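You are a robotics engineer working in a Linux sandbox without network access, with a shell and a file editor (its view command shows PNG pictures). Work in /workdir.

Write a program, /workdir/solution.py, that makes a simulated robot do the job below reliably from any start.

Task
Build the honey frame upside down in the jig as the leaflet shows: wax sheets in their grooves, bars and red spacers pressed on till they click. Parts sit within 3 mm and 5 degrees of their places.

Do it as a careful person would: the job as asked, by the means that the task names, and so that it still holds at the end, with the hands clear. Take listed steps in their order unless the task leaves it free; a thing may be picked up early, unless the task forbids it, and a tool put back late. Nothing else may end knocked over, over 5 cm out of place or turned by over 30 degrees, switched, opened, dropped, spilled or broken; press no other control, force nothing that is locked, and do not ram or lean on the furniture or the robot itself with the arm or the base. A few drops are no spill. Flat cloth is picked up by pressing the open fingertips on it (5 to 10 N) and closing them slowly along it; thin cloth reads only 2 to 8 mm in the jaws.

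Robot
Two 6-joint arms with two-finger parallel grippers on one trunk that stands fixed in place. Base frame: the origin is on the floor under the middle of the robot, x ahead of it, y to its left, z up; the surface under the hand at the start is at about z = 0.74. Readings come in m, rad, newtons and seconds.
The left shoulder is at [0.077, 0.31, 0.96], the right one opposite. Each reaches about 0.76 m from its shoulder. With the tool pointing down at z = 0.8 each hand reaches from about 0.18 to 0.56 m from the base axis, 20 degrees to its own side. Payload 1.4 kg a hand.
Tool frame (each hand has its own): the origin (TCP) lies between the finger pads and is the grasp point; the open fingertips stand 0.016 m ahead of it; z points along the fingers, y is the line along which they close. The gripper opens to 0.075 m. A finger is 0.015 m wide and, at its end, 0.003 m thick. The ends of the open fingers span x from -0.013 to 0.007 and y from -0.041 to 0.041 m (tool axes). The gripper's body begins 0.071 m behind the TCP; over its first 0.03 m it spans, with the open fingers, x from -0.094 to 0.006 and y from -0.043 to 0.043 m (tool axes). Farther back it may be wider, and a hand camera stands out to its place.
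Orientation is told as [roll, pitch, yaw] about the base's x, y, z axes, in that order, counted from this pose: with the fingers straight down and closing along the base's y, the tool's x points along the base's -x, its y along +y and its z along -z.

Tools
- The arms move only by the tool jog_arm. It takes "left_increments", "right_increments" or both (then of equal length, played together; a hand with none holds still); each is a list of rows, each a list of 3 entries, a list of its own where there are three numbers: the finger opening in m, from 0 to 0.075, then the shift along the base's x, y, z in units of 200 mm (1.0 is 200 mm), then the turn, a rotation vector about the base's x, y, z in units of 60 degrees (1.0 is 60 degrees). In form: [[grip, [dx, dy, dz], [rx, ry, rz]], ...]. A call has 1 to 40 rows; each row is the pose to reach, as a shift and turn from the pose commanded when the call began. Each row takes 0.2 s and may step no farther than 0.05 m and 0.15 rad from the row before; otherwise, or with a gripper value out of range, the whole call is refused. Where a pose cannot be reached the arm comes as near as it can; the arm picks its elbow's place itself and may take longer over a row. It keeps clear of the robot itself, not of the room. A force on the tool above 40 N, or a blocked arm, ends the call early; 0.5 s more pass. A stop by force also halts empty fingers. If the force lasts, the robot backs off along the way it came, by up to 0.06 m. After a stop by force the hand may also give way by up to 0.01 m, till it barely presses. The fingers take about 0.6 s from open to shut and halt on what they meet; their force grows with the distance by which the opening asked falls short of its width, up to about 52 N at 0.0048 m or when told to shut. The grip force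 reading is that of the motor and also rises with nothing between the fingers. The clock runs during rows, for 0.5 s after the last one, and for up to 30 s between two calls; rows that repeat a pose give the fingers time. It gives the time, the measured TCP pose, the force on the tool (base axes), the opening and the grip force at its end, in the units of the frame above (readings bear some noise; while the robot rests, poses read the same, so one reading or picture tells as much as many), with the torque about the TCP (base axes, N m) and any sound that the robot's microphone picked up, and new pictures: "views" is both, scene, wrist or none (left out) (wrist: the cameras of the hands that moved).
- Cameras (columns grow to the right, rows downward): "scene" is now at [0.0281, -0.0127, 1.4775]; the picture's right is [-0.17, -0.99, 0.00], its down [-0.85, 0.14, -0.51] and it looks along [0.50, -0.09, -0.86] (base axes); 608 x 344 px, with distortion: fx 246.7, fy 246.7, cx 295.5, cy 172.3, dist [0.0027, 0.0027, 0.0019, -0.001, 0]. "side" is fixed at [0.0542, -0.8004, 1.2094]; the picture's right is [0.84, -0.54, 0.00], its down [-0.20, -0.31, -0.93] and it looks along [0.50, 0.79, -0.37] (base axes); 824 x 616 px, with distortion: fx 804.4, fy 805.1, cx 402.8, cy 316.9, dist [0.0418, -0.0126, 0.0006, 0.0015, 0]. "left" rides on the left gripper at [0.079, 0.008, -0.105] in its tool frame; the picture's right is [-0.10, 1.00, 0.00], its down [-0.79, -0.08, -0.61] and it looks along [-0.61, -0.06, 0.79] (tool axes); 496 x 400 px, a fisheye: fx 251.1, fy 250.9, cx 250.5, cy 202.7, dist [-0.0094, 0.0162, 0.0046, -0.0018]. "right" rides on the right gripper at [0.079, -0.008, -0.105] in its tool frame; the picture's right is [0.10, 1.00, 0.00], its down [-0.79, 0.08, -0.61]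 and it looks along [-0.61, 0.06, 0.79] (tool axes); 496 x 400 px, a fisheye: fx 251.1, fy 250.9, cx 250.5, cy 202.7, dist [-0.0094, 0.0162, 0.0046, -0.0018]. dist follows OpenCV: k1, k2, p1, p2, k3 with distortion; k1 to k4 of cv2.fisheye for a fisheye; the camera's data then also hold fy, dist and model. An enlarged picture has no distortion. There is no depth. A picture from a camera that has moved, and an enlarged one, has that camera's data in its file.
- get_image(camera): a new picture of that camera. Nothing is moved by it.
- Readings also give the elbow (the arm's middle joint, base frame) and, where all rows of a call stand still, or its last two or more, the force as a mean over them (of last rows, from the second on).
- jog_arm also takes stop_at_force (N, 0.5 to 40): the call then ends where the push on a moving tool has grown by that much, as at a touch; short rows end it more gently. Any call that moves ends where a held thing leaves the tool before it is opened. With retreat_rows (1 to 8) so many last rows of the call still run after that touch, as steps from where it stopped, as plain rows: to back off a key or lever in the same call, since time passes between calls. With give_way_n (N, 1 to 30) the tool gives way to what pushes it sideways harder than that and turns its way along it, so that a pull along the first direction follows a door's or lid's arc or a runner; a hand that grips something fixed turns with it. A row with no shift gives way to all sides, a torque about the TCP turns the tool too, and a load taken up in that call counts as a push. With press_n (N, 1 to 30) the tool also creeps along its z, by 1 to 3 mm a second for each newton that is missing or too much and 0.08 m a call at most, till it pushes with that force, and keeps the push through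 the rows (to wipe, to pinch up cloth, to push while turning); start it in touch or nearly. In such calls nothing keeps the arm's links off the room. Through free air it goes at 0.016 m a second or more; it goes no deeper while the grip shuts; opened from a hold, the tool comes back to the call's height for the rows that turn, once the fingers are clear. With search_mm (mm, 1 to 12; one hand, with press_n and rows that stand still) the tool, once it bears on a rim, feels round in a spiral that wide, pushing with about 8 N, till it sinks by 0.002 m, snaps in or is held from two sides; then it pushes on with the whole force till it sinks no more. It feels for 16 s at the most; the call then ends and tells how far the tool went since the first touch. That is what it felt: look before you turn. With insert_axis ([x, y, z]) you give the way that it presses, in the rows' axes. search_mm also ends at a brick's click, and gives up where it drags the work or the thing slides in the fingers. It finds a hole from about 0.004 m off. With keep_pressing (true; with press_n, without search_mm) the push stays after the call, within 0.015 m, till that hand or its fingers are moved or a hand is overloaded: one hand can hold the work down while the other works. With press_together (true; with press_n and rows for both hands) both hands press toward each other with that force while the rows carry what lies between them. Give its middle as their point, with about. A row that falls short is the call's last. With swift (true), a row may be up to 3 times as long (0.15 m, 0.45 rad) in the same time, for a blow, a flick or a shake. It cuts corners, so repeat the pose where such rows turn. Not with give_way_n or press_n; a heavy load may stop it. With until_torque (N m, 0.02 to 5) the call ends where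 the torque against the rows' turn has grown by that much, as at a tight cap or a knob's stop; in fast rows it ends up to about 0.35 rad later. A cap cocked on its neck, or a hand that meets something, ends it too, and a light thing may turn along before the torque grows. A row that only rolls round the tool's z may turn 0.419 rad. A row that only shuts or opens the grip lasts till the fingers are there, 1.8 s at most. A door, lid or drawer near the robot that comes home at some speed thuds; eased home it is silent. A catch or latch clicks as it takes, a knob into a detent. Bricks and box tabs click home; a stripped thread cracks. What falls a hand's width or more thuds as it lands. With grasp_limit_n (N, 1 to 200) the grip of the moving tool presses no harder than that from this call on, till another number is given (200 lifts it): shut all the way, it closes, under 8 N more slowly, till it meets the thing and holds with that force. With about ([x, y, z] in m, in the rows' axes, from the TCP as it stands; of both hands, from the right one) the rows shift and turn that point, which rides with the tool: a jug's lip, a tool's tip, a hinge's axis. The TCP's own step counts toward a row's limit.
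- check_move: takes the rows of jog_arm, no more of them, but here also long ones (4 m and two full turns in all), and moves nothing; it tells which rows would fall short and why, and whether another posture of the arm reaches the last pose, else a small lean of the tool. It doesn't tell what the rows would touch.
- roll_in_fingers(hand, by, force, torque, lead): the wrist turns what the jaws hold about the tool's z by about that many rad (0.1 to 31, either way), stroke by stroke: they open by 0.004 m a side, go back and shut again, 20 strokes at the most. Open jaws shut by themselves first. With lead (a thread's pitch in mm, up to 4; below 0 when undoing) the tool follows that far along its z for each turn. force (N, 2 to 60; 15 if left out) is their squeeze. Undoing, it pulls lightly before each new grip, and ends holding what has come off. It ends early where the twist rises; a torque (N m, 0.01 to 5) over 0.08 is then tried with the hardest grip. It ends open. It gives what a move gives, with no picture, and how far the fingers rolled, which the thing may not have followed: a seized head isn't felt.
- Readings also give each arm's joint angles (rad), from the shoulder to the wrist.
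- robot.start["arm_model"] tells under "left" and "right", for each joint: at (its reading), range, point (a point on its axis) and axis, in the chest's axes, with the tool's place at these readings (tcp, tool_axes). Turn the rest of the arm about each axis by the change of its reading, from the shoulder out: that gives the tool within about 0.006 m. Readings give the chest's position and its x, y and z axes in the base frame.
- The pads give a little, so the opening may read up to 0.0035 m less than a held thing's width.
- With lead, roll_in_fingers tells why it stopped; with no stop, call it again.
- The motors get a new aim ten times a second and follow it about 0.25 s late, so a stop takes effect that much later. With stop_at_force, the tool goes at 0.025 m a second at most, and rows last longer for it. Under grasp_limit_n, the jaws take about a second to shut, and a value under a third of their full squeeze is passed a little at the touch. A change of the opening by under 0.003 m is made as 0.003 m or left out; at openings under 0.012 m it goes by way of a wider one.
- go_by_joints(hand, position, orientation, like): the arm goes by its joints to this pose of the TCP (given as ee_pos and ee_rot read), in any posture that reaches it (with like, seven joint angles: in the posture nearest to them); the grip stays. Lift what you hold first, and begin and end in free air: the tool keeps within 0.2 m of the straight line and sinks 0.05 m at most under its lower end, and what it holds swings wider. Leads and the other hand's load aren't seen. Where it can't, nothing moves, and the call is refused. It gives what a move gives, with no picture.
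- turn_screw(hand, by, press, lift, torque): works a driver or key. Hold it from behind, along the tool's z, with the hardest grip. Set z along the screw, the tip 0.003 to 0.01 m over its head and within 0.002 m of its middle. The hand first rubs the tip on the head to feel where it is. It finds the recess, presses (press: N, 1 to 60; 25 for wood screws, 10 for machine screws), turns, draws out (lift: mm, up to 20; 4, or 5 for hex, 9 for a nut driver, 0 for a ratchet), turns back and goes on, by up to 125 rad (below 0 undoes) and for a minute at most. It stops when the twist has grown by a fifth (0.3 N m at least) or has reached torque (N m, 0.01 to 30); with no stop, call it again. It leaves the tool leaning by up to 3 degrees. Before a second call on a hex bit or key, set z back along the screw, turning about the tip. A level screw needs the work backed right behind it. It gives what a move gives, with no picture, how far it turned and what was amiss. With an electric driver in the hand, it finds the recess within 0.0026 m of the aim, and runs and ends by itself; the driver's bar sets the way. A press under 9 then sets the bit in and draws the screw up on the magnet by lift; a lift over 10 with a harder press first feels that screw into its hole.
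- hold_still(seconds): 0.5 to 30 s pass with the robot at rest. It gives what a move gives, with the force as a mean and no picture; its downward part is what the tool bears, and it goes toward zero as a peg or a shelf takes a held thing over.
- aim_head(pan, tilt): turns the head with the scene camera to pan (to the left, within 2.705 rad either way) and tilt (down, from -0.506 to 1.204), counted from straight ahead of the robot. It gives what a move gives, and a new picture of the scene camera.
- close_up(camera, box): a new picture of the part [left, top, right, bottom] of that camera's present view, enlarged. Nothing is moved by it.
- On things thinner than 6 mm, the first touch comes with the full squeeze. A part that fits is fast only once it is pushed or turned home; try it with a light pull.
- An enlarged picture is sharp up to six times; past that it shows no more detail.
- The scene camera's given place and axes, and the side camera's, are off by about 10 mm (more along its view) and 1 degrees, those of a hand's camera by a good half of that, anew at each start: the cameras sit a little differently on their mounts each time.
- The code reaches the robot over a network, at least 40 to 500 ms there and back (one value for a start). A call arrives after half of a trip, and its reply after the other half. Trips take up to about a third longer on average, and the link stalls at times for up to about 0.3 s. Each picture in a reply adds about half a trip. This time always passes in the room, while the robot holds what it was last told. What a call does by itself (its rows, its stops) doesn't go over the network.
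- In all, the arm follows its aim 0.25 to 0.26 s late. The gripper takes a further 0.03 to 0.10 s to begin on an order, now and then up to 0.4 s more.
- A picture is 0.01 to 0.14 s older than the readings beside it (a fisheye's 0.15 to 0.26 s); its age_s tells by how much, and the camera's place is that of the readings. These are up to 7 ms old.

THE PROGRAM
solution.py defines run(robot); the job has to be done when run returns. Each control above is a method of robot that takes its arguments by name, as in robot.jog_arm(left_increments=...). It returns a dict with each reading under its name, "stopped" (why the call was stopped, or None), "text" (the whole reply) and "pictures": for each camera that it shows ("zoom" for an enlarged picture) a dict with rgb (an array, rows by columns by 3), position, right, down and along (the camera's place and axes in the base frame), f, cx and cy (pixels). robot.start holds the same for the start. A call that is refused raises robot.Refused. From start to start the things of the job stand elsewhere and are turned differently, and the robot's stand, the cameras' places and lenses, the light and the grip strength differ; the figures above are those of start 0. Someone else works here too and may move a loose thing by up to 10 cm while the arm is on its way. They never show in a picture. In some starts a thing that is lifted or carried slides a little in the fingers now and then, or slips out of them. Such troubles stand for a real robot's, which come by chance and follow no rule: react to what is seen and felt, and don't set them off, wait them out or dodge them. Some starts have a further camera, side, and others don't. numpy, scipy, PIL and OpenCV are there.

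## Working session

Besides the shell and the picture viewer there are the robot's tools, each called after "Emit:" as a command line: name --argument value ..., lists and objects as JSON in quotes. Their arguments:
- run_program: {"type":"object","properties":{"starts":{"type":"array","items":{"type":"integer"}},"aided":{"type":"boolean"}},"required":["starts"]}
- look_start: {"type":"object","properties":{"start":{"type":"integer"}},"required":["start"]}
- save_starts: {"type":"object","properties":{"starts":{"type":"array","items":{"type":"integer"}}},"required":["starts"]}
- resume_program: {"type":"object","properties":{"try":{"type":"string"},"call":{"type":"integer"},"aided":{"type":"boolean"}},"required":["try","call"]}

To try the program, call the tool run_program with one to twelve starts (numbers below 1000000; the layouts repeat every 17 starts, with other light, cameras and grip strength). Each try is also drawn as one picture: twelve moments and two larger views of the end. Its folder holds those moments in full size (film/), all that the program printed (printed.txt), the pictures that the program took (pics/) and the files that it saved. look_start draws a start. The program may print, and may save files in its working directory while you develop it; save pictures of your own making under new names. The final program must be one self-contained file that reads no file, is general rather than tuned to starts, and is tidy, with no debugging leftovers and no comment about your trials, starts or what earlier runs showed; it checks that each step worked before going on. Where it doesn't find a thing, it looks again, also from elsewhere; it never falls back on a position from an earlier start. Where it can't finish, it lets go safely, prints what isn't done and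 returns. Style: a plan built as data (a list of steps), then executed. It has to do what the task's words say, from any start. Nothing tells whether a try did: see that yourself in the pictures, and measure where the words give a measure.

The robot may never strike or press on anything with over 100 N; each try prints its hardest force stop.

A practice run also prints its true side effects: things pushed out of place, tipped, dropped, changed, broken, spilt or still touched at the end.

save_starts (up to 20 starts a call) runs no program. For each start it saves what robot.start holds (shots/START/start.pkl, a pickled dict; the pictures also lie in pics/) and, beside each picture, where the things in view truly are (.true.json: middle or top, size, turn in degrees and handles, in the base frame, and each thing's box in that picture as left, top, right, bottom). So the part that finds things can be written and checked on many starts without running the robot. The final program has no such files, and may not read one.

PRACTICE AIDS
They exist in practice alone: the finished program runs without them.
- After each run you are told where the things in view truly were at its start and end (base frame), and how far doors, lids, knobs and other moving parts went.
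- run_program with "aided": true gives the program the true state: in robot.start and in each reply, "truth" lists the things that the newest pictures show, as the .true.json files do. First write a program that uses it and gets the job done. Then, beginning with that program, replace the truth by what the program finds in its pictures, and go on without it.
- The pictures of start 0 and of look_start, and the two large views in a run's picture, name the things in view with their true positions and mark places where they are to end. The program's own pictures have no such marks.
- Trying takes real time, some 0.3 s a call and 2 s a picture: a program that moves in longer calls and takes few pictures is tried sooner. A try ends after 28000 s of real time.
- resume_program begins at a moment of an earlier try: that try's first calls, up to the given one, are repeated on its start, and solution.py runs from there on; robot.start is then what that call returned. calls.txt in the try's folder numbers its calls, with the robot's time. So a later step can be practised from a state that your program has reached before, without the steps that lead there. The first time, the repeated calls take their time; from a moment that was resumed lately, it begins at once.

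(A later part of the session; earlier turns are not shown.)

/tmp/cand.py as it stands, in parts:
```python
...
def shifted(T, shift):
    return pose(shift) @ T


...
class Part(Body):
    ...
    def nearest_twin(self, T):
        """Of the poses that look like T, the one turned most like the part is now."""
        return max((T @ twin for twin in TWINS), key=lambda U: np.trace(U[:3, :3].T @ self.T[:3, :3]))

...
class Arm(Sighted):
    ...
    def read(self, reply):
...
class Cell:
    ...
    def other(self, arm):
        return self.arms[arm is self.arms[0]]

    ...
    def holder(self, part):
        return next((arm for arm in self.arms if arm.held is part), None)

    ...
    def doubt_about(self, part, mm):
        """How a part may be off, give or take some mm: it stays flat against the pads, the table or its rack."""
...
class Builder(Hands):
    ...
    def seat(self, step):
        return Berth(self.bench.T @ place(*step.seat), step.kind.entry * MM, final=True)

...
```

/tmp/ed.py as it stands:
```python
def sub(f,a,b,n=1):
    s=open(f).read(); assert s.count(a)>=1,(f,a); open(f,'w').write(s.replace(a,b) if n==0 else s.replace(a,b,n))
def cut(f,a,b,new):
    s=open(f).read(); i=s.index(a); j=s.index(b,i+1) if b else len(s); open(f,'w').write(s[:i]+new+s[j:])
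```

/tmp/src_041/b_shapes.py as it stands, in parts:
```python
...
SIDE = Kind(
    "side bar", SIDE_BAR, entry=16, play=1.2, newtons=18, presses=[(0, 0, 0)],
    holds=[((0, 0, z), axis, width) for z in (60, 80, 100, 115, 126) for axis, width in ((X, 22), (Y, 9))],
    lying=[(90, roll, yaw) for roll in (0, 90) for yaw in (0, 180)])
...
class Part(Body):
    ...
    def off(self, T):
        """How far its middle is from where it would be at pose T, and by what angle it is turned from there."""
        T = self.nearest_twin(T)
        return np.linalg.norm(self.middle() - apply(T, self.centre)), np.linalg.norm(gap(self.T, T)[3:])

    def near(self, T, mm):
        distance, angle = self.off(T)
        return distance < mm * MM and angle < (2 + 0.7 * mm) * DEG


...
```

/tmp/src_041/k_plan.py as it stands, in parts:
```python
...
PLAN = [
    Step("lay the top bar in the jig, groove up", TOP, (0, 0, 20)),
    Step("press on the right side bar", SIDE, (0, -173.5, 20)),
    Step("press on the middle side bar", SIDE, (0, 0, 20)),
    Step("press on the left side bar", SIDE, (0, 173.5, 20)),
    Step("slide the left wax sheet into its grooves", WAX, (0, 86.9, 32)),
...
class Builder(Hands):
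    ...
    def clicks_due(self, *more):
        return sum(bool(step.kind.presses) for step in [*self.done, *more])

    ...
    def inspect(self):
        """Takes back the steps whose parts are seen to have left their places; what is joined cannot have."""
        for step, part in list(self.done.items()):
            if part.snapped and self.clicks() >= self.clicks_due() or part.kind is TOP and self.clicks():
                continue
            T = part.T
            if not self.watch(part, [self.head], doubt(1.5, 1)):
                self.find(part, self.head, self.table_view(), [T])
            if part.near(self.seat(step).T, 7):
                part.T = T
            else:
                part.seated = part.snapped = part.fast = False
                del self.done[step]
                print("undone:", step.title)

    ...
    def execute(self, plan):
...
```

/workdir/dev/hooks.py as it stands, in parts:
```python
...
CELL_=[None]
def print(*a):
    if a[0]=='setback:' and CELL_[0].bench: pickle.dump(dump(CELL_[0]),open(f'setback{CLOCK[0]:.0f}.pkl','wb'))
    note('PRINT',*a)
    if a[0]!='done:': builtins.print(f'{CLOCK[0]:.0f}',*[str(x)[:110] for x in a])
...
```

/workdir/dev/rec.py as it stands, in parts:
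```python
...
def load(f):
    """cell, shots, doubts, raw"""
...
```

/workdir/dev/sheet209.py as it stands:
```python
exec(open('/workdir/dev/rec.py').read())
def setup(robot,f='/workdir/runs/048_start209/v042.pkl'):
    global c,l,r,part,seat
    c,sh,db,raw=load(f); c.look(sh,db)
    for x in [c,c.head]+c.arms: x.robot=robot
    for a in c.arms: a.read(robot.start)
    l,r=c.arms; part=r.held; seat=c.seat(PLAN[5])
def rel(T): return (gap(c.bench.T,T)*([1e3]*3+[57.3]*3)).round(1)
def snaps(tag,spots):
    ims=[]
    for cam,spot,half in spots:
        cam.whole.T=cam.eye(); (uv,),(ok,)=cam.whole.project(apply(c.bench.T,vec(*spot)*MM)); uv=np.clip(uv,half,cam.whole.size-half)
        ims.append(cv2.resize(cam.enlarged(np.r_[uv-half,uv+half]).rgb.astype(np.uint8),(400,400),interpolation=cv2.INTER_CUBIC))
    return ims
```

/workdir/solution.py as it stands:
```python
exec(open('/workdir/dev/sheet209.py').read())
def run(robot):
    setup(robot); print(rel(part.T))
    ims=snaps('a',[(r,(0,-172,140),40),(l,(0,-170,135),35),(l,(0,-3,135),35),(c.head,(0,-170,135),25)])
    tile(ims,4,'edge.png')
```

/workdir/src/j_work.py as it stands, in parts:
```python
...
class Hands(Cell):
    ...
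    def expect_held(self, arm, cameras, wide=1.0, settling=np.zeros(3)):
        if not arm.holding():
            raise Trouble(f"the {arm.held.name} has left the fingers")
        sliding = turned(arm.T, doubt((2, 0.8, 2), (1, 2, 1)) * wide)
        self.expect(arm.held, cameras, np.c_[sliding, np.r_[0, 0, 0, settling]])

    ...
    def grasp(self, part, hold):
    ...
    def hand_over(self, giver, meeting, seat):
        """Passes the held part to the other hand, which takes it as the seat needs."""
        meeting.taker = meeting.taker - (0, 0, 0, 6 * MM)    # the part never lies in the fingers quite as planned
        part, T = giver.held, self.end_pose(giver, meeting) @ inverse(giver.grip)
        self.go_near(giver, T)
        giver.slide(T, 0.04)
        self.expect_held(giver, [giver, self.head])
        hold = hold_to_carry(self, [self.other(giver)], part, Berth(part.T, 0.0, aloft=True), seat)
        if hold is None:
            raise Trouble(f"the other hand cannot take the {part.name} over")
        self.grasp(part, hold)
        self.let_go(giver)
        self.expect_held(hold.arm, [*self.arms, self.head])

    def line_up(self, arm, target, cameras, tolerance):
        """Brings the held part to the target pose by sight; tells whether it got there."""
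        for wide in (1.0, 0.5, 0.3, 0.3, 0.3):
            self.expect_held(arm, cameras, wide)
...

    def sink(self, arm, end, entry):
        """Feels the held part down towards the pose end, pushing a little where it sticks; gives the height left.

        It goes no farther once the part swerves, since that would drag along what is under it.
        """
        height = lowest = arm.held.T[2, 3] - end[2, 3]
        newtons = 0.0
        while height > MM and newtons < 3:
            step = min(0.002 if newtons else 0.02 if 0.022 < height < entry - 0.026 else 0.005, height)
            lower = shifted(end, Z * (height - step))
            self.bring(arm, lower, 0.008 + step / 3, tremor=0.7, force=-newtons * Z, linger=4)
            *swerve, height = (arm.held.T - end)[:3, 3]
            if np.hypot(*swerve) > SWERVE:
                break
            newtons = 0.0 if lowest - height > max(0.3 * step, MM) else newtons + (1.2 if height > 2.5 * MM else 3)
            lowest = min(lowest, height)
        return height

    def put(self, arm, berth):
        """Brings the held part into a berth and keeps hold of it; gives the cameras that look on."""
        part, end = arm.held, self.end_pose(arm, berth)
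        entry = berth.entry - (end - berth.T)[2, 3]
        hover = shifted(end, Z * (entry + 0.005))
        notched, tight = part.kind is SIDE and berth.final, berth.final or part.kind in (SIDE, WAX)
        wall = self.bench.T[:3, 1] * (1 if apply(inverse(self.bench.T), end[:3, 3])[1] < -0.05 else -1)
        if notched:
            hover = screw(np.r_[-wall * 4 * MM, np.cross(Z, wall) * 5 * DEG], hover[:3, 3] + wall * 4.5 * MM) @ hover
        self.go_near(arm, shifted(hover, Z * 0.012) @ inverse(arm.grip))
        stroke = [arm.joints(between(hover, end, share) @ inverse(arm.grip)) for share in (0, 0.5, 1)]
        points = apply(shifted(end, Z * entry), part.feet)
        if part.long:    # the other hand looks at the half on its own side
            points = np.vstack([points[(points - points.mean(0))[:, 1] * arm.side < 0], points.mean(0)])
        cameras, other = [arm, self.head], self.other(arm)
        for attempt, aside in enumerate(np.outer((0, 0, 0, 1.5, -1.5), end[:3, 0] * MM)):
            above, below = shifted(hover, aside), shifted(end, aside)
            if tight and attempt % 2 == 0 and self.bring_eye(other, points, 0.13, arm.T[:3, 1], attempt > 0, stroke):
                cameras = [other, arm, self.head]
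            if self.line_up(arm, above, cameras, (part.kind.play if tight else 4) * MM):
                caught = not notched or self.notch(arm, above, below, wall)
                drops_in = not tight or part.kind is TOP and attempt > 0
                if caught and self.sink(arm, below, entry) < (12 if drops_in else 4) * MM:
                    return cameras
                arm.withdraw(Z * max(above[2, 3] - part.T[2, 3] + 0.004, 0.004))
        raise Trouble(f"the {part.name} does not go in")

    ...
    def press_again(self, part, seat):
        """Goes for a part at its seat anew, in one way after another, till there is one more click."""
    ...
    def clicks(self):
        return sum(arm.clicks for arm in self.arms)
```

View /workdir/runs/049_start209/edge.png

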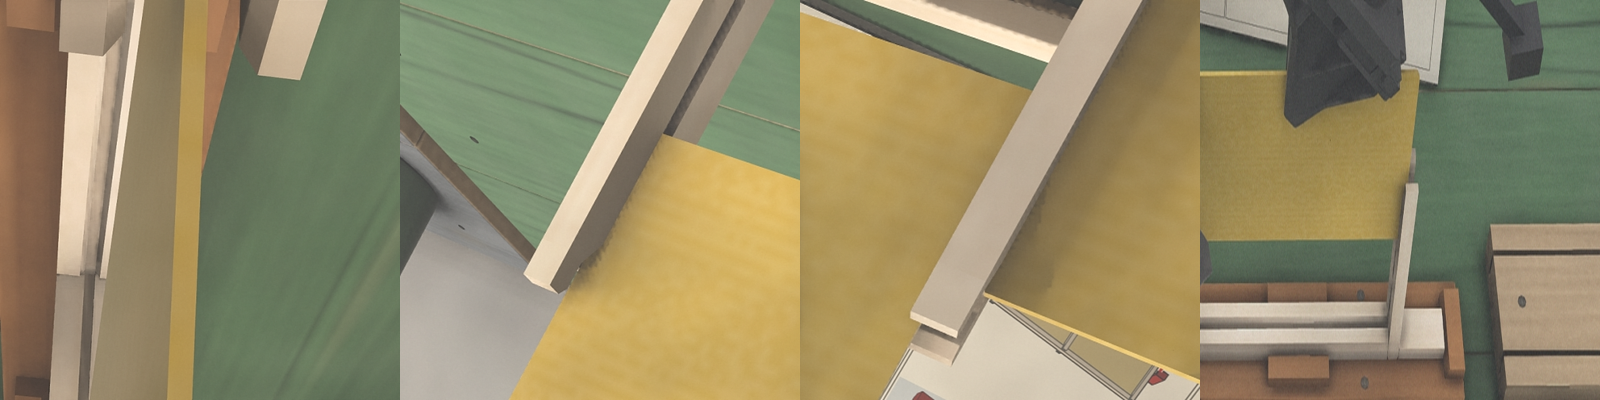

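```bash
cd /workdir; grep -n " 677.5 s\| 680.5 s" runs/042_start185/calls.txt; grep -n " 777.0 s\| 780.4 s" runs/036_start92/calls.txt; grep -n " 606.5 s" runs/033_start49/calls.txt; printf 'def run(robot):\n    pass\n' > solution.py; sed -n '/def look(/,/def bring_eye/p' src/h_cell.py | head -120
```

```text
313:313 677.5 s jog_arm
314:314 680.5 s jog_arm
286:286 777.0 s jog_arm
287:287 780.4 s jog_arm
272:272 606.5 s jog_arm
    def look(self, shots, doubts):
        """Fits the cameras and the doubted parts to the shots (camera, view); gives how well each part was found.

        Whatever fits badly may be farther off than was thought, but only if all the pictures together bear that out.
        """
        shots = [(camera, view) for camera, view in shots if view]
        for camera, view in shots:
            view.T = camera.eye()
        before = {thing: thing.T for thing in self.bodies() + [view for _, view in shots]}
        best = self.guess(shots, doubts, before, {})
        for thing, mm in itertools.product([*self.arms, *doubts], (3, 8)):
            if best.ratings.get(thing, 1) < 0.55:
                best = max(best, self.guess(shots, doubts, before, {**best.strays, thing: mm}))
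        for arm, swing in itertools.product(self.arms, (0, *both_ways(9, 18, 27, 36))):
            if best.ratings.get(arm.held, 1) < (0.25 if swing else 0.45):    # it may have swung between the pads
                grip = screw(np.r_[0, 0, 0, Y * swing * DEG], Z * PAD) @ arm.first_grip
                strays = {**({} if swing else best.strays), arm.held: 3}
                best = max(best, self.guess(shots, doubts, {**before, arm.held: arm.T @ grip}, strays))
        found = {part: best.ratings[part] for part in doubts if part in best.found}
        for thing, T in (best.poses if len(found) == len(doubts) else before).items():
            thing.T = T
        if len(found) < len(doubts):
            return self.look(shots, {part: doubts[part] for part in found}) if found else {}
        for camera in (self.head, *self.arms):
            if camera in best.freedoms:
                camera.learn(best.freedoms[camera])
        return found

    def guess(self, shots, doubts, before, strays):
        """One fit of all the cameras and doubted parts, in which some of them may have strayed by some mm."""
        for thing, T in before.items():
            thing.T = T
        views, bodies, freedoms, ratings, adrift = [view for _, view in shots], self.bodies(), {}, {}, []
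        known = [self.bench] + [part for part in self.parts if not (part in doubts or part.lost or self.holder(part))]
        for camera in dict.fromkeys([camera for camera, _ in shots] + [arm for arm in self.arms if arm.held]):
            own = [view for taker, view in shots if taker is camera]
            freedoms[camera] = freedom = camera.freedom(own, strays.get(camera, 0.3))
            if sum(len(group.uv) for group in edge_groups(own, known, bodies, 7.0)) > 25:
                ratings[camera] = matched(fit(own, known, bodies, [freedom]))
            if own and ratings.get(camera, 0) < 0.35:
                freedom.undo()
                adrift.append(freedom)
        for part, basis in doubts.items():
            pivot = apply(self.holder(part).T, Z * PAD) if self.holder(part) else part.middle()
            astray = self.doubt_about(part, strays.get(part, 0)) * (part in strays)
            freedoms[part] = Freedom([part], pivot, basis, astray)
            fit(views, [part], bodies, [freedoms[part]] + adrift)
        marks = [body for body in known if body is self.bench or body.seated]
        groups = fit(views, marks + list(doubts), bodies, list(freedoms.values()), wide=False)
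        ratings.update({part: agreement(groups, part) for part in doubts})
        surprise = sum(f.used @ f.used for f in freedoms.values()) / 2 + sum(2 + mm / 2 for mm in strays.values())
        found = [part for part in doubts if ratings[part] > 0.1
                 and matched([g for g in groups if g.body is part]) > (0.2 if self.holder(part) else 0.3)]
        poses = {thing: thing.T for thing in before}
        return Guess(evidence(groups) - surprise, strays, freedoms, ratings, found, poses)

    def doubt_about(self, part, mm):
        """How a part may be off, give or take some mm: it stays flat against the pads, the table or its rack."""
        if self.holder(part):
            return turned(self.holder(part).T, doubt((mm, 0.1 * mm, mm), (0.15 * mm, mm, 0.15 * mm)))
        if part.seated:
            return doubt(0.4 * mm, 0.4 * mm)
        flat = part.level() and part.height() < 0.015
        girths = np.linalg.norm(part.size * (1 - np.eye(3)), axis=1)
        return part.loose(mm) if flat else turned(part.T, doubt(mm, np.minimum(0.16 / girths, 2) * mm))

    def watch(self, part, cameras, basis):
        """Looks at a part, at a long one also at each end, and fits its pose; rates the fit, 0 if it is not there."""
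        shots = []
        for camera, spot in itertools.product(cameras, apply(part.T, part.spots)):
            if not any(taker is camera and view and view.shows(spot) for taker, view in shots):
                shots.append((camera, camera.close_up(spot, 0.1 if part.long else max(0.085, 1.3 * part.radius))))
        return self.look(shots, {part: basis}).get(part, 0)

    def sees(self, eye, points, ignoring=()):
        """The share of the points that nothing hides from eye."""
        offsets = np.atleast_2d(points) - eye
        far = cast(eye, unit(offsets), [body for body in self.bodies() if body not in ignoring])[0]
        return np.mean(far > np.linalg.norm(offsets, axis=1) - 6 * MM)

    def vantages(self, arm, points, distance, facing, afresh, stroke):
        """A few postures in which the arm's camera sees the points well; it looks along facing if it can.

        They leave room for the other arm's stroke, a list of its postures.
        """
        poses = np.vstack([aimed(np.mean(points, 0), range(-120, 121, 20), (25, 45, 60, 75), range(-120, 121, 30), far)
                           for far in (distance, distance + 0.06)])
        qs = arm.joints(poses)
        sights, moves = unit(np.mean(points, 0) - (poses @ arm.lens)[:, :3, 3]), np.linalg.norm(qs - arm.q, axis=1)
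        costs = 0.05 * moves + np.arange(len(qs)) // (len(qs) // 2) * 0.15 + 0.5 * afresh * (moves < 0.5)
        costs += DICE.random(len(qs)) * 0.1 + (0 if facing is None else 1 - np.abs(sights @ facing))
        room, own, options = self.room(arm), [*arm.carried(), *arm.links], []
        room.balls = np.vstack([room.balls] + [self.other(arm).bulk(q) + (0, 0, 0, 0.008) for q in stroke])
        for k in sorted(np.flatnonzero(arm.slack(poses) > 0.08), key=lambda k: costs[k])[:500]:
            if sum(cost < costs[k] for cost, _ in options) >= 4:
                break
            if arm.clearance(room, qs[k]) > 0.03:
                options.append((costs[k] + 1.5 * (1 - self.sees((poses[k] @ arm.lens)[:3, 3], points, own)), k))
        return [qs[k] for _, k in sorted(options)[:4]]

    def bring_eye(self, arm, points, distance, facing=None, afresh=False, stroke=()):
```

Emit:
resume_program --try "042_start185" --call 314

```text
start 185: the program ran to its end; ended at 681 s after 0 calls; force stops 0; side effects: cf wax2 is still touched; picture: runs/050_start185/film.png
truly, at the start (base frame, m): grooved top bar middle [0.542, 0.034, 0.748], turned -87.0 degrees; wax foundation sheet middle [0.451, -0.285, 0.804], turned -90.0 degrees; wax foundation sheet middle [0.509, -0.285, 0.804], turned -90.0 degrees; side bar middle [0.54, 0.455, 0.816], turned -90.0 degrees; side bar middle [0.54, 0.405, 0.816], turned -90.0 degrees; side bar middle [0.54, 0.355, 0.816], turned -90.0 degrees; thin bottom bar middle [0.605, 0.07, 0.755], turned -90.0 degrees; frame spacer middle [0.656, 0.322, 0.747], turned -36.0 degrees; frame spacer middle [0.322, 0.105, 0.747], turned -118.0 degrees
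truly, at the end (base frame, m): grooved top bar middle [0.465, 0.07, 0.768], turned -90.0 degrees; wax foundation sheet middle [0.465, 0.156, 0.83], turned -90.0 degrees; wax foundation sheet middle [0.464, -0.02, 0.884], turned -90.0 degrees; side bar middle [0.465, 0.243, 0.83], turned -89.0 degrees; side bar middle [0.465, 0.07, 0.83], turned -90.0 degrees; side bar middle [0.464, -0.106, 0.83], turned -90.0 degrees; thin bottom bar middle [0.605, 0.07, 0.755], turned -90.0 degrees; frame spacer middle [0.656, 0.322, 0.747], turned -36.0 degrees; frame spacer middle [0.322, 0.105, 0.747], turned -118.0 degrees; honey frame leaflet middle [0.821, -0.007, 0.873], turned -94.0 degrees
```

Emit:
resume_program --try "036_start92" --call 287

```text
start 92: the program ran to its end; ended at 781 s after 0 calls; force stops 0; side effects: cf wax1 is still touched; picture: runs/051_start92/film.png
truly, at the start (base frame, m): grooved top bar middle [0.672, 0.002, 0.748], turned 92.0 degrees; wax foundation sheet middle [0.451, -0.335, 0.804], turned -90.0 degrees; wax foundation sheet middle [0.509, -0.335, 0.804], turned -90.0 degrees; side bar middle [0.54, 0.405, 0.816], turned -90.0 degrees; side bar middle [0.54, 0.355, 0.816], turned -90.0 degrees; side bar middle [0.54, 0.305, 0.816], turned -90.0 degrees; thin bottom bar middle [0.551, -0.081, 0.745], turned -88.0 degrees; frame spacer middle [0.471, 0.344, 0.747], turned -128.0 degrees; frame spacer middle [0.502, 0.484, 0.747], turned -76.0 degrees
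truly, at the end (base frame, m): grooved top bar middle [0.465, 0.021, 0.768], turned 90.0 degrees; wax foundation sheet middle [0.466, 0.109, 0.881], turned 90.0 degrees; wax foundation sheet middle [0.509, -0.335, 0.804], turned -90.0 degrees; side bar middle [0.466, 0.195, 0.83], turned -89.0 degrees; side bar middle [0.465, 0.021, 0.83], turned -90.0 degrees; side bar middle [0.465, -0.153, 0.83], turned -90.0 degrees; thin bottom bar middle [0.551, -0.081, 0.745], turned -88.0 degrees; frame spacer middle [0.471, 0.344, 0.747], turned -128.0 degrees; frame spacer middle [0.502, 0.484, 0.747], turned -76.0 degrees; honey frame leaflet middle [0.84, 0.018, 0.873], turned -90.0 degrees
```

Emit:
resume_program --try "048_start209" --call 327

```text
start 209: the program ran to its end; ended at 825 s after 0 calls; force stops 0; side effects: cf wax2 is still touched; picture: runs/052_start209/film.png
truly, at the start (base frame, m): grooved top bar middle [0.548, 0.095, 0.748], turned -88.0 degrees; wax foundation sheet middle [0.451, -0.285, 0.804], turned -90.0 degrees; wax foundation sheet middle [0.509, -0.285, 0.804], turned -90.0 degrees; side bar middle [0.54, 0.455, 0.816], turned -90.0 degrees; side bar middle [0.54, 0.405, 0.816], turned -90.0 degrees; side bar middle [0.54, 0.355, 0.816], turned -90.0 degrees; thin bottom bar middle [0.609, 0.058, 0.755], turned -91.0 degrees; frame spacer middle [0.449, 0.403, 0.747], turned -82.0 degrees; frame spacer middle [0.397, 0.252, 0.747], turned -130.0 degrees
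truly, at the end (base frame, m): grooved top bar middle [0.465, 0.07, 0.768], turned -90.0 degrees; wax foundation sheet middle [0.466, 0.157, 0.83], turned -90.0 degrees; wax foundation sheet middle [0.462, -0.02, 0.884], turned -90.0 degrees; side bar middle [0.465, 0.243, 0.83], turned -90.0 degrees; side bar middle [0.465, 0.07, 0.83], turned 90.0 degrees; side bar middle [0.463, -0.106, 0.83], turned 91.0 degrees; thin bottom bar middle [0.609, 0.058, 0.755], turned -91.0 degrees; frame spacer middle [0.449, 0.403, 0.747], turned -82.0 degrees; frame spacer middle [0.397, 0.252, 0.747], turned -130.0 degrees; honey frame leaflet middle [0.768, 0.022, 0.873], turned -101.0 degrees
```

```bash
cd /workdir/src; python3 - <<'E'
exec(open('/tmp/ed.py').read())
sub('j_work.py','''    def sink(self, arm, end, entry):
        """Feels the held part down towards the pose end, pushing a little where it sticks; gives the height left.

        It goes no farther once the part swerves, since that would drag along what is under it.
        """
        height = lowest = arm.held.T[2, 3] - end[2, 3]
        newtons = 0.0
        while height > MM and newtons < 3:
''','''    def sink(self, arm, end, entry, cameras=()):
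        """Feels the held part down towards the pose end, pushing a little where it sticks; gives the height left.

        It goes no farther once the part swerves, since that would drag along what is under it. On a long way the
        cameras keep an eye on it, since an arm that strays by a few mm pries the side bars off.
        """
        height = lowest = seen = arm.held.T[2, 3] - end[2, 3]
        newtons = 0.0
        while height > MM and newtons < 3:
            if cameras and seen - height > 0.017 and height > 0.01:
                self.watch(arm.held, cameras, self.doubt_about(arm.held, 1))
                height = lowest = seen = arm.held.T[2, 3] - end[2, 3]
''')
sub('j_work.py','self.sink(arm, below, entry) <','self.sink(arm, below, entry, cameras) <')
E
cd ..; sed -n 1,30p dev/hooks.py | cut -c1-220; cat > solution.py <<'E'
exec(open('/workdir/dev/sheet209.py').read())
def run(robot):
    setup(robot); go(robot,5)
def go(robot,k):
    a=c.holder(c.arms[0].held or c.arms[1].held); part=a.held; seat=c.seat(PLAN[k]); end=part.nearest_twin(seat.T)
    last={}
    def spy(f):
        def g(*x,**y):
            r=f(*x,**y); last['t']=r.get('truth') or last.get('t'); return r
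        return g
    class R:
        Refused=robot.Refused
        def __getattr__(s,n): return spy(getattr(robot,n))
    for x in [c,c.head]+c.arms: x.robot=R()
    w=c.watch; b=c.bring
    def tr():
        t=last.get('t') or []; t=t['things'] if isinstance(t,dict) else t
        return [np.round((np.array(x['centre'])-c.bench.T[:3,3])*1e3-(0,0,58),1) for x in t if 'wax' in x['name'] and x['centre'][2]>0.832]
    def watch(*x):
        p=rel(part.T)[:3]; r=w(*x); print('look',p,'->',rel(part.T),round(r,2),'true',tr()); return r
    def bring(*x,**y): b(*x,**y); print('   at',rel(part.T)[:3],c.clicks())
    c.watch=watch; c.bring=bring
    print(c.sink(a,end,seat.entry,[c.other(a),a,c.head]), c.bench.T[:3,3])
E
```

```text
# development-only instrumentation, exec'd after lib.py inside a try
import os,builtins,traceback
LOG=open('log.txt','w',buffering=1); COUNT=[0]; CLOCK=[0]; LAST=[None]; TRUTH=[None]; SAVE=[True]; GROUPS=[[]]
def note(*a): builtins.print(f'{CLOCK[0]:6.1f}',*a,file=LOG)
CELL_=[None]
def print(*a):
    if a[0]=='setback:' and CELL_[0].bench: pickle.dump(dump(CELL_[0]),open(f'setback{CLOCK[0]:.0f}.pkl','wb'))
    note('PRINT',*a)
    if a[0]!='done:': builtins.print(f'{CLOCK[0]:.0f}',*[str(x)[:110] for x in a])
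SC=np.array([1e3]*3+[180/np.pi]*3)
def A(v,p=1): return np.array2string(np.asarray(v),precision=p,suppress_small=True,max_line_width=200).replace('  ',' ').replace('  ',' ').replace('[ ','[')
def snap(groups,views=None):
    views=views or list(dict.fromkeys(g.view for g in groups))
    if views:
        COUNT[0]+=1; ims=[draw(v,groups,1,1.15) for v in views]
        W=np.zeros((max(i.shape[0] for i in ims),sum(i.shape[1] for i in ims),3),np.uint8); x=0
        for i in ims: W[:i.shape[0],x:x+i.shape[1]]=i; x+=i.shape[1]
        cv2.imwrite(f'v{COUNT[0]:03d}.jpg',W[...,::-1],[1,85])
    return f'v{COUNT[0]:03d}'
def wrap(cls,name,after=None,before=None):
    glob_=isinstance(cls,dict); f=cls[name] if glob_ else getattr(cls,name)
    def g(*a,**k):
        b=before(*a,**k) if before else None
        r=f(*a,**k)
        if after: after(r,b,*a,**k)
        return r
    if glob_: cls[name]=g
    else: setattr(cls,name,g)
def inb(cell,T): return A(gap(np.eye(4),inverse(cell.bench.T)@T)*SC)
def share(groups):
```

Emit:
resume_program --try "048_start209" --call 319 --aided true

```text
start 209: the program ran to its end; ended at 828 s after 17 calls; force stops 0; side effects: cf wax2 is still touched; picture: runs/053_start209/film.png
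truly, at the start (base frame, m): grooved top bar middle [0.548, 0.095, 0.748], turned -88.0 degrees; wax foundation sheet middle [0.451, -0.285, 0.804], turned -90.0 degrees; wax foundation sheet middle [0.509, -0.285, 0.804], turned -90.0 degrees; side bar middle [0.54, 0.455, 0.816], turned -90.0 degrees; side bar middle [0.54, 0.405, 0.816], turned -90.0 degrees; side bar middle [0.54, 0.355, 0.816], turned -90.0 degrees; thin bottom bar middle [0.609, 0.058, 0.755], turned -91.0 degrees; frame spacer middle [0.449, 0.403, 0.747], turned -82.0 degrees; frame spacer middle [0.397, 0.252, 0.747], turned -130.0 degrees
truly, at the end (base frame, m): grooved top bar middle [0.465, 0.07, 0.768], turned -90.0 degrees; wax foundation sheet middle [0.465, 0.157, 0.83], turned -90.0 degrees; wax foundation sheet middle [0.466, -0.017, 0.83], turned -90.0 degrees; side bar middle [0.464, 0.243, 0.83], turned -89.0 degrees; side bar middle [0.465, 0.07, 0.83], turned 90.0 degrees; side bar middle [0.466, -0.104, 0.83], turned 90.0 degrees; thin bottom bar middle [0.609, 0.058, 0.755], turned -91.0 degrees; frame spacer middle [0.449, 0.403, 0.747], turned -82.0 degrees; frame spacer middle [0.397, 0.252, 0.747], turned -130.0 degrees; honey frame leaflet middle [0.768, 0.022, 0.873], turned -101.0 degrees
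   at [  2.5 -86.9 146. ] 3
look [  2.5 -86.9 146. ] -> [  2.  -87.9 147.    0.1  -0.4   0.4] 0.73 true [array([ 21.2, -67.5, 147. ])]
   at [ -0.6 -86.9 129.4] 3
look [ -0.6 -86.9 129.4] -> [ -0.6 -87.4 130.    0.2  -0.    0.1] 0.76 true [array([ 19.2, -67.5, 130. ])]
   at [ -0.2 -86.5  95. ] 3
look [ -0.2 -86.5  95. ] -> [ -0.9 -87.8  95.   -0.4   0.1   0.5] 0.85 true [array([ 19.2, -67.5,  95. ])]
   at [ -0.5 -85.2  61.5] 3
look [ -0.5 -85.2  61.5] -> [ -0.7 -87.7  61.8   0.1   0.3   0.2] 0.62 true [array([ 20.2, -67.5,  62. ])]
   at [  0.5 -86.6  30.7] 3
-0.0013213184489706542 [0.45 0.05 0.74]
```

```bash
cd /workdir/runs/048_start209; python3 - <<'E'
from PIL import Image
out=Image.new('RGB',(1500,660))
for k,n in enumerate((49,50,51,52,53,54)):
    i=Image.open(f'v0{n}.jpg'); w,h=i.size
    c=i.crop((w-608,0,w,344)).resize((500,283)); out.paste(c,((k%3)*500,(k//3)*330))
out.save('/tmp/a.png')
E
cd /workdir; grep -n "def near" -A8 src/*.py | cut -c1-150;  grep -n "def off" -A8 src/*.py | cut -c1-150
```

```text
src/b_shapes.py:199:    def nearest_twin(self, T):
src/b_shapes.py-200-        """Of the poses that look like T, the one turned most like the part is now."""
src/b_shapes.py-201-        return max((T @ twin for twin in TWINS), key=lambda U: np.trace(U[:3, :3].T @ self.T[:3, :3]))
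src/b_shapes.py-202-
src/b_shapes.py-203-    def off(self, T):
src/b_shapes.py-204-        """How far its middle is from where it would be at pose T, and by what angle it is turned from there."""
src/b_shapes.py-205-        T = self.nearest_twin(T)
src/b_shapes.py-206-        return np.linalg.norm(self.middle() - apply(T, self.centre)), np.linalg.norm(gap(self.T, T)[3:])
src/b_shapes.py-207-
src/b_shapes.py:208:    def near(self, T, mm):
src/b_shapes.py-209-        distance, angle = self.off(T)
src/b_shapes.py-210-        return distance < mm * MM and angle < (2 + 0.7 * mm) * DEG
src/b_shapes.py-211-
src/b_shapes.py-212-
src/b_shapes.py-213-RACKED = ([(SIDE, place(75, y, 6)) for y in (285, 335, 385)] + [(WAX, place(x, -355, 6)) for x in (-15, 45)])
--
src/i_hold.py:96:def nearness(free):
src/i_hold.py-97-    return np.inf if free < 4 * MM else 60 * max(0.009 - free, 0)
src/i_hold.py-98-
src/i_hold.py-99-
src/i_hold.py-100-def crowding(arm, room, T, opening, load):
src/i_hold.py-101-    """The price of a tool pose for being near things, for a low camera, and for bringing the links near the load."""
src/i_hold.py-102-    q = arm.joints(T)
src/i_hold.py-103-    free = min(arm.clearance(room, q, opening, enough=0.02, grace=8 * MM),
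src/i_hold.py-104-               apart(load, link_balls(arm.placed_links(q))) - 0.02)
src/b_shapes.py:203:    def off(self, T):
src/b_shapes.py-204-        """How far its middle is from where it would be at pose T, and by what angle it is turned from there."""
src/b_shapes.py-205-        T = self.nearest_twin(T)
src/b_shapes.py-206-        return np.linalg.norm(self.middle() - apply(T, self.centre)), np.linalg.norm(gap(self.T, T)[3:])
src/b_shapes.py-207-
src/b_shapes.py-208-    def near(self, T, mm):
src/b_shapes.py-209-        distance, angle = self.off(T)
src/b_shapes.py-210-        return distance < mm * MM and angle < (2 + 0.7 * mm) * DEG
src/b_shapes.py-211-
```

View /tmp/a.png

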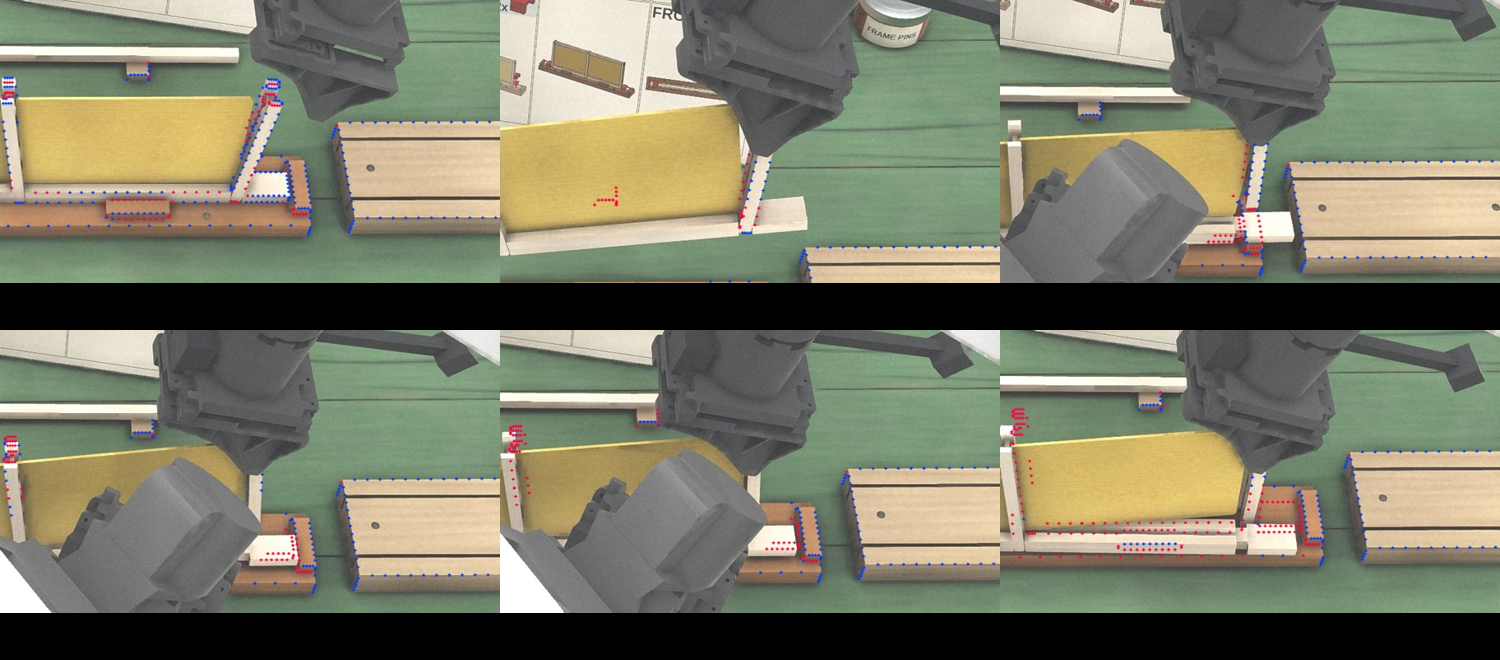

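```bash
cd /workdir/src; python3 - <<'E'
exec(open('/tmp/ed.py').read())
sub('j_work.py','''                self.grasp(part, hold)
                self.expect_held(hold.arm, [hold.arm, self.head], 0.5)
                self.sink(hold.arm, part.nearest_twin(seat.T), seat.entry)
''','''                self.grasp(part, hold)
                self.expect_held(hold.arm, [hold.arm, self.head], 0.5)
                end = part.nearest_twin(seat.T)
                if part.leans_in(end):
                    self.bring(hold.arm, shifted(end, Z * (part.T - end)[2, 3]), tremor=0.7, force=-Z, linger=4)
                self.sink(hold.arm, end, seat.entry)
''')
sub('b_shapes.py','''        return distance < mm * MM and angle < (2 + 0.7 * mm) * DEG
''','''        return distance < mm * MM and angle < (2 + 0.7 * mm) * DEG

    def leans_in(self, T):
        """Whether it is a side bar that stands askew with its foot in the notch at pose T."""
        return self.kind is SIDE and np.linalg.norm((self.T - T)[:3, 3]) < 8 * MM and 2 < self.off(T)[1] / DEG < 25
''')
sub('k_plan.py','''        """Takes back the steps whose parts are seen to have left their places; what is joined cannot have."""
''','''        """Takes back the steps whose parts are seen to have left their places; what is joined cannot have.

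        A side bar that leans is righted where it stands, since it would take the frame along if it were lifted.
        """
''')
sub('k_plan.py','''            if part.near(self.seat(step).T, 7):
                part.T = T
''','''            if part.snapped and part.leans_in(T):
                part.fast = False
                self.press_again(part, self.seat(step))
                part.T = T
            elif part.near(self.seat(step).T, 7):
                part.T = T
''')
E
cd ..; tools/L.sh 048 215 670 716 170 | grep -v " off "; grep -n "def dump" -A8 dev/hooks.py | cut -c1-260
cat > dev/cont.py <<'E'
exec(open('/workdir/dev/rec.py').read()); exec(open('/workdir/dev/hooks.py').read())
def cont(robot,f,n,upto=9):
    c,sh,db,raw=load(f); c.robot=robot; CELL_[0]=c
    for x in [c.head]+c.arms: x.robot=robot
    for a in c.arms: k=a.clicks; a.read(robot.start); a.clicks=k
    for st in PLAN[:n]:
        p=min((p for p in c.parts if p.kind is st.kind),key=lambda p:p.off(c.seat(st).T)[0]); c.done[st]=p; p.snapped=p.fast=bool(st.kind.presses)
    builtins.print('clicks',c.clicks(),c.clicks_due())
    c.execute(PLAN[:upto])
E
cat > solution.py <<'E'
exec(open('/workdir/dev/cont.py').read())
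SETBACKS=4
def run(robot): cont(robot,'/workdir/runs/048_start209/setback841.pkl',5,7)
E
```

```text
 676.3 steady r [-0.4 0 1.5 -0.2 0 0 ] miss0.8 w1.3 F[-2.5 -0.5 -2.2] sag [-1 -6 2 -6 1 1] 8s
 676.3 v039 l:0.82/173 d0.7 r:0.85/97 d0.6 s:0.92/186 d0.2 | wax sheet 0.84 0.93/40 [-0.1 -86.6 166.1 -0.2 -0.1 -179.8] mv0.9 f5 t0.6
 679.5 part [1.4 -85.6 162.3 -0.9 -0.1 180 ] w1.3 F[-2.3 0 -0.6]
 681.7 part [-0.5 -86.3 156 -0.3 -0.1 -179.9] w1.3 F[-4.9 -0.5 -2.9]
 683.9 part [0.5 -86.6 150.8 -0.4 -0.1 179.9] w1.3 F[-1.4 -0.5 -1.5]
 686.1 part [1.3 -86.4 146 0.4 0.1 -179.9] w1.3 F[-1 -0.4 0.2]
 688.3 part [-0.4 -87.2 139.5 0 -0.1 179.8] w1.3 F[-0.2 -0.3 -0.1]
 690.5 part [0.4 -86.5 134.8 -0.3 -0.1 179.9] w1.3 F[1.5 0.3 0.2]
 692.7 part [0.8 -86.7 129.5 0.2 0.1 -179.9] w1.3 F[1.9 -0.9 0.7]
 695.7 part [0.6 -87.4 108 -0.1 -0.2 179.9] w1.3 F[-1 0 0.4]
 698.7 part [-0.2 -86.8 85.6 0 -0.1 180 ] w1.3 F[0.2 -0.2 0 ]
 701.7 part [0.2 -85.9 62.7 0 0.1 -179.8] w1.3 F[-2.5 -0.9 -0.1]
 704.7 part [0.5 -85.9 41 0.4 0.1 -180 ] w1.3 F[-1.6 0.3 -0.1]
 706.9 part [0.4 -87.1 35.6 -0.2 -0.1 179.9] w1.3 F[1.4 0.4 -0.1]
 709.1 part [0.2 -86.2 32.7 0.2 0.1 -179.9] w1.3 F[1.5 -0.6 -0.4]
 709.1 == put done purchase 32.1 
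 710.5 jaws r 15 w15.3 F[-1.2 -0.2 0 ] 0.0
 714.2 slide r [0.2 0.6 3.3 0 -0.4 -0.1] miss1.1 w15.3 F[-4.3 -0.3 -1.9]
 714.2 == let_go done 
 714.2 v040 l:0.75/284 d2.6 r:0.76/145 d1.2 s:0.79/189 d0.5 | wax sheet 0.33 0.47/86 [-2.5 -81.2 36.3 0.2 3.8 -178.2] mv7.5 f15 t1.8 stray wax sheet 8
 714.2 PRINT setback: the wax sheet does not sit in its place
43:def dump(c):
44-    cams={}
45-    for cam in [c.head]+c.arms:
46-        d={k:v for k,v in cam.__dict__.items() if k not in('robot','reply','whole','fingers','palm','links','held')}
47-        d['whole']={k:v for k,v in cam.whole.__dict__.items() if k not in('smooth','rgb')}; h=getattr(cam,'held',None); d['held']=c.parts.index(h) if h in c.parts else None; cams[cam.name]=d
48-    return dict(cams=cams,parts=[(p.kind.name,p.T,p.seated) for p in c.parts],lost=[p.lost for p in c.parts],bench=c.bench.T,backdrop=[b.T for b in c.backdrop if b.name=='backdrop'],truth=TRUTH[0],clock=CLOCK[0])
49-def look_b(c,shots,doubts,**k):
50-    FITS[0]=0; GUESSES.clear()
51-    return ([cam.eye() for cam,v in shots],{p:p.T.copy() for p in doubts},time.process_time(),SAVE[0] and pickle.dumps(dict(dump(c),shots=[(cam.name,vdump(v)) for cam,v in shots if v],doubts=[(c.parts.index(p),b) for p,b in doubts.items() if p in c.parts]))
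```

Emit:
resume_program --try "048_start209" --call 336

```text
start 209: the program ran to its end; ended at 2267 s after 517 calls; force stops 0; side effects: none; picture: runs/054_start209/film.png
truly, at the start (base frame, m): grooved top bar middle [0.548, 0.095, 0.748], turned -88.0 degrees; wax foundation sheet middle [0.451, -0.285, 0.804], turned -90.0 degrees; wax foundation sheet middle [0.509, -0.285, 0.804], turned -90.0 degrees; side bar middle [0.54, 0.455, 0.816], turned -90.0 degrees; side bar middle [0.54, 0.405, 0.816], turned -90.0 degrees; side bar middle [0.54, 0.355, 0.816], turned -90.0 degrees; thin bottom bar middle [0.609, 0.058, 0.755], turned -91.0 degrees; frame spacer middle [0.449, 0.403, 0.747], turned -82.0 degrees; frame spacer middle [0.397, 0.252, 0.747], turned -130.0 degrees
truly, at the end (base frame, m): grooved top bar middle [0.467, 0.07, 0.771], turned -91.0 degrees; wax foundation sheet middle [0.537, 0.157, 0.77], turned -91.0 degrees; wax foundation sheet middle [0.571, -0.046, 0.761], turned -124.0 degrees; side bar middle [0.531, 0.243, 0.771], turned -91.0 degrees; side bar middle [0.529, 0.07, 0.771], turned 89.0 degrees; side bar middle [0.46, -0.176, 0.751], turned -102.0 degrees; thin bottom bar middle [0.61, 0.058, 0.755], turned -91.0 degrees; frame spacer middle [0.449, 0.403, 0.747], turned -82.0 degrees; frame spacer middle [0.397, 0.252, 0.747], turned -130.0 degrees
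clicks 2 3
1035 setback: the wax sheet does not sit in its place
1072 setback: the side bar is not seen where it should be
1112 setback: the side bar is not seen where it should be
1136 undone: press on the right side bar
1745 setback: the side bar does not go in
2267 NOT DONE: press on the right side bar
2267 NOT DONE: slide the right wax sheet into its grooves
2267 NOT DONE: press on the bottom bar
```

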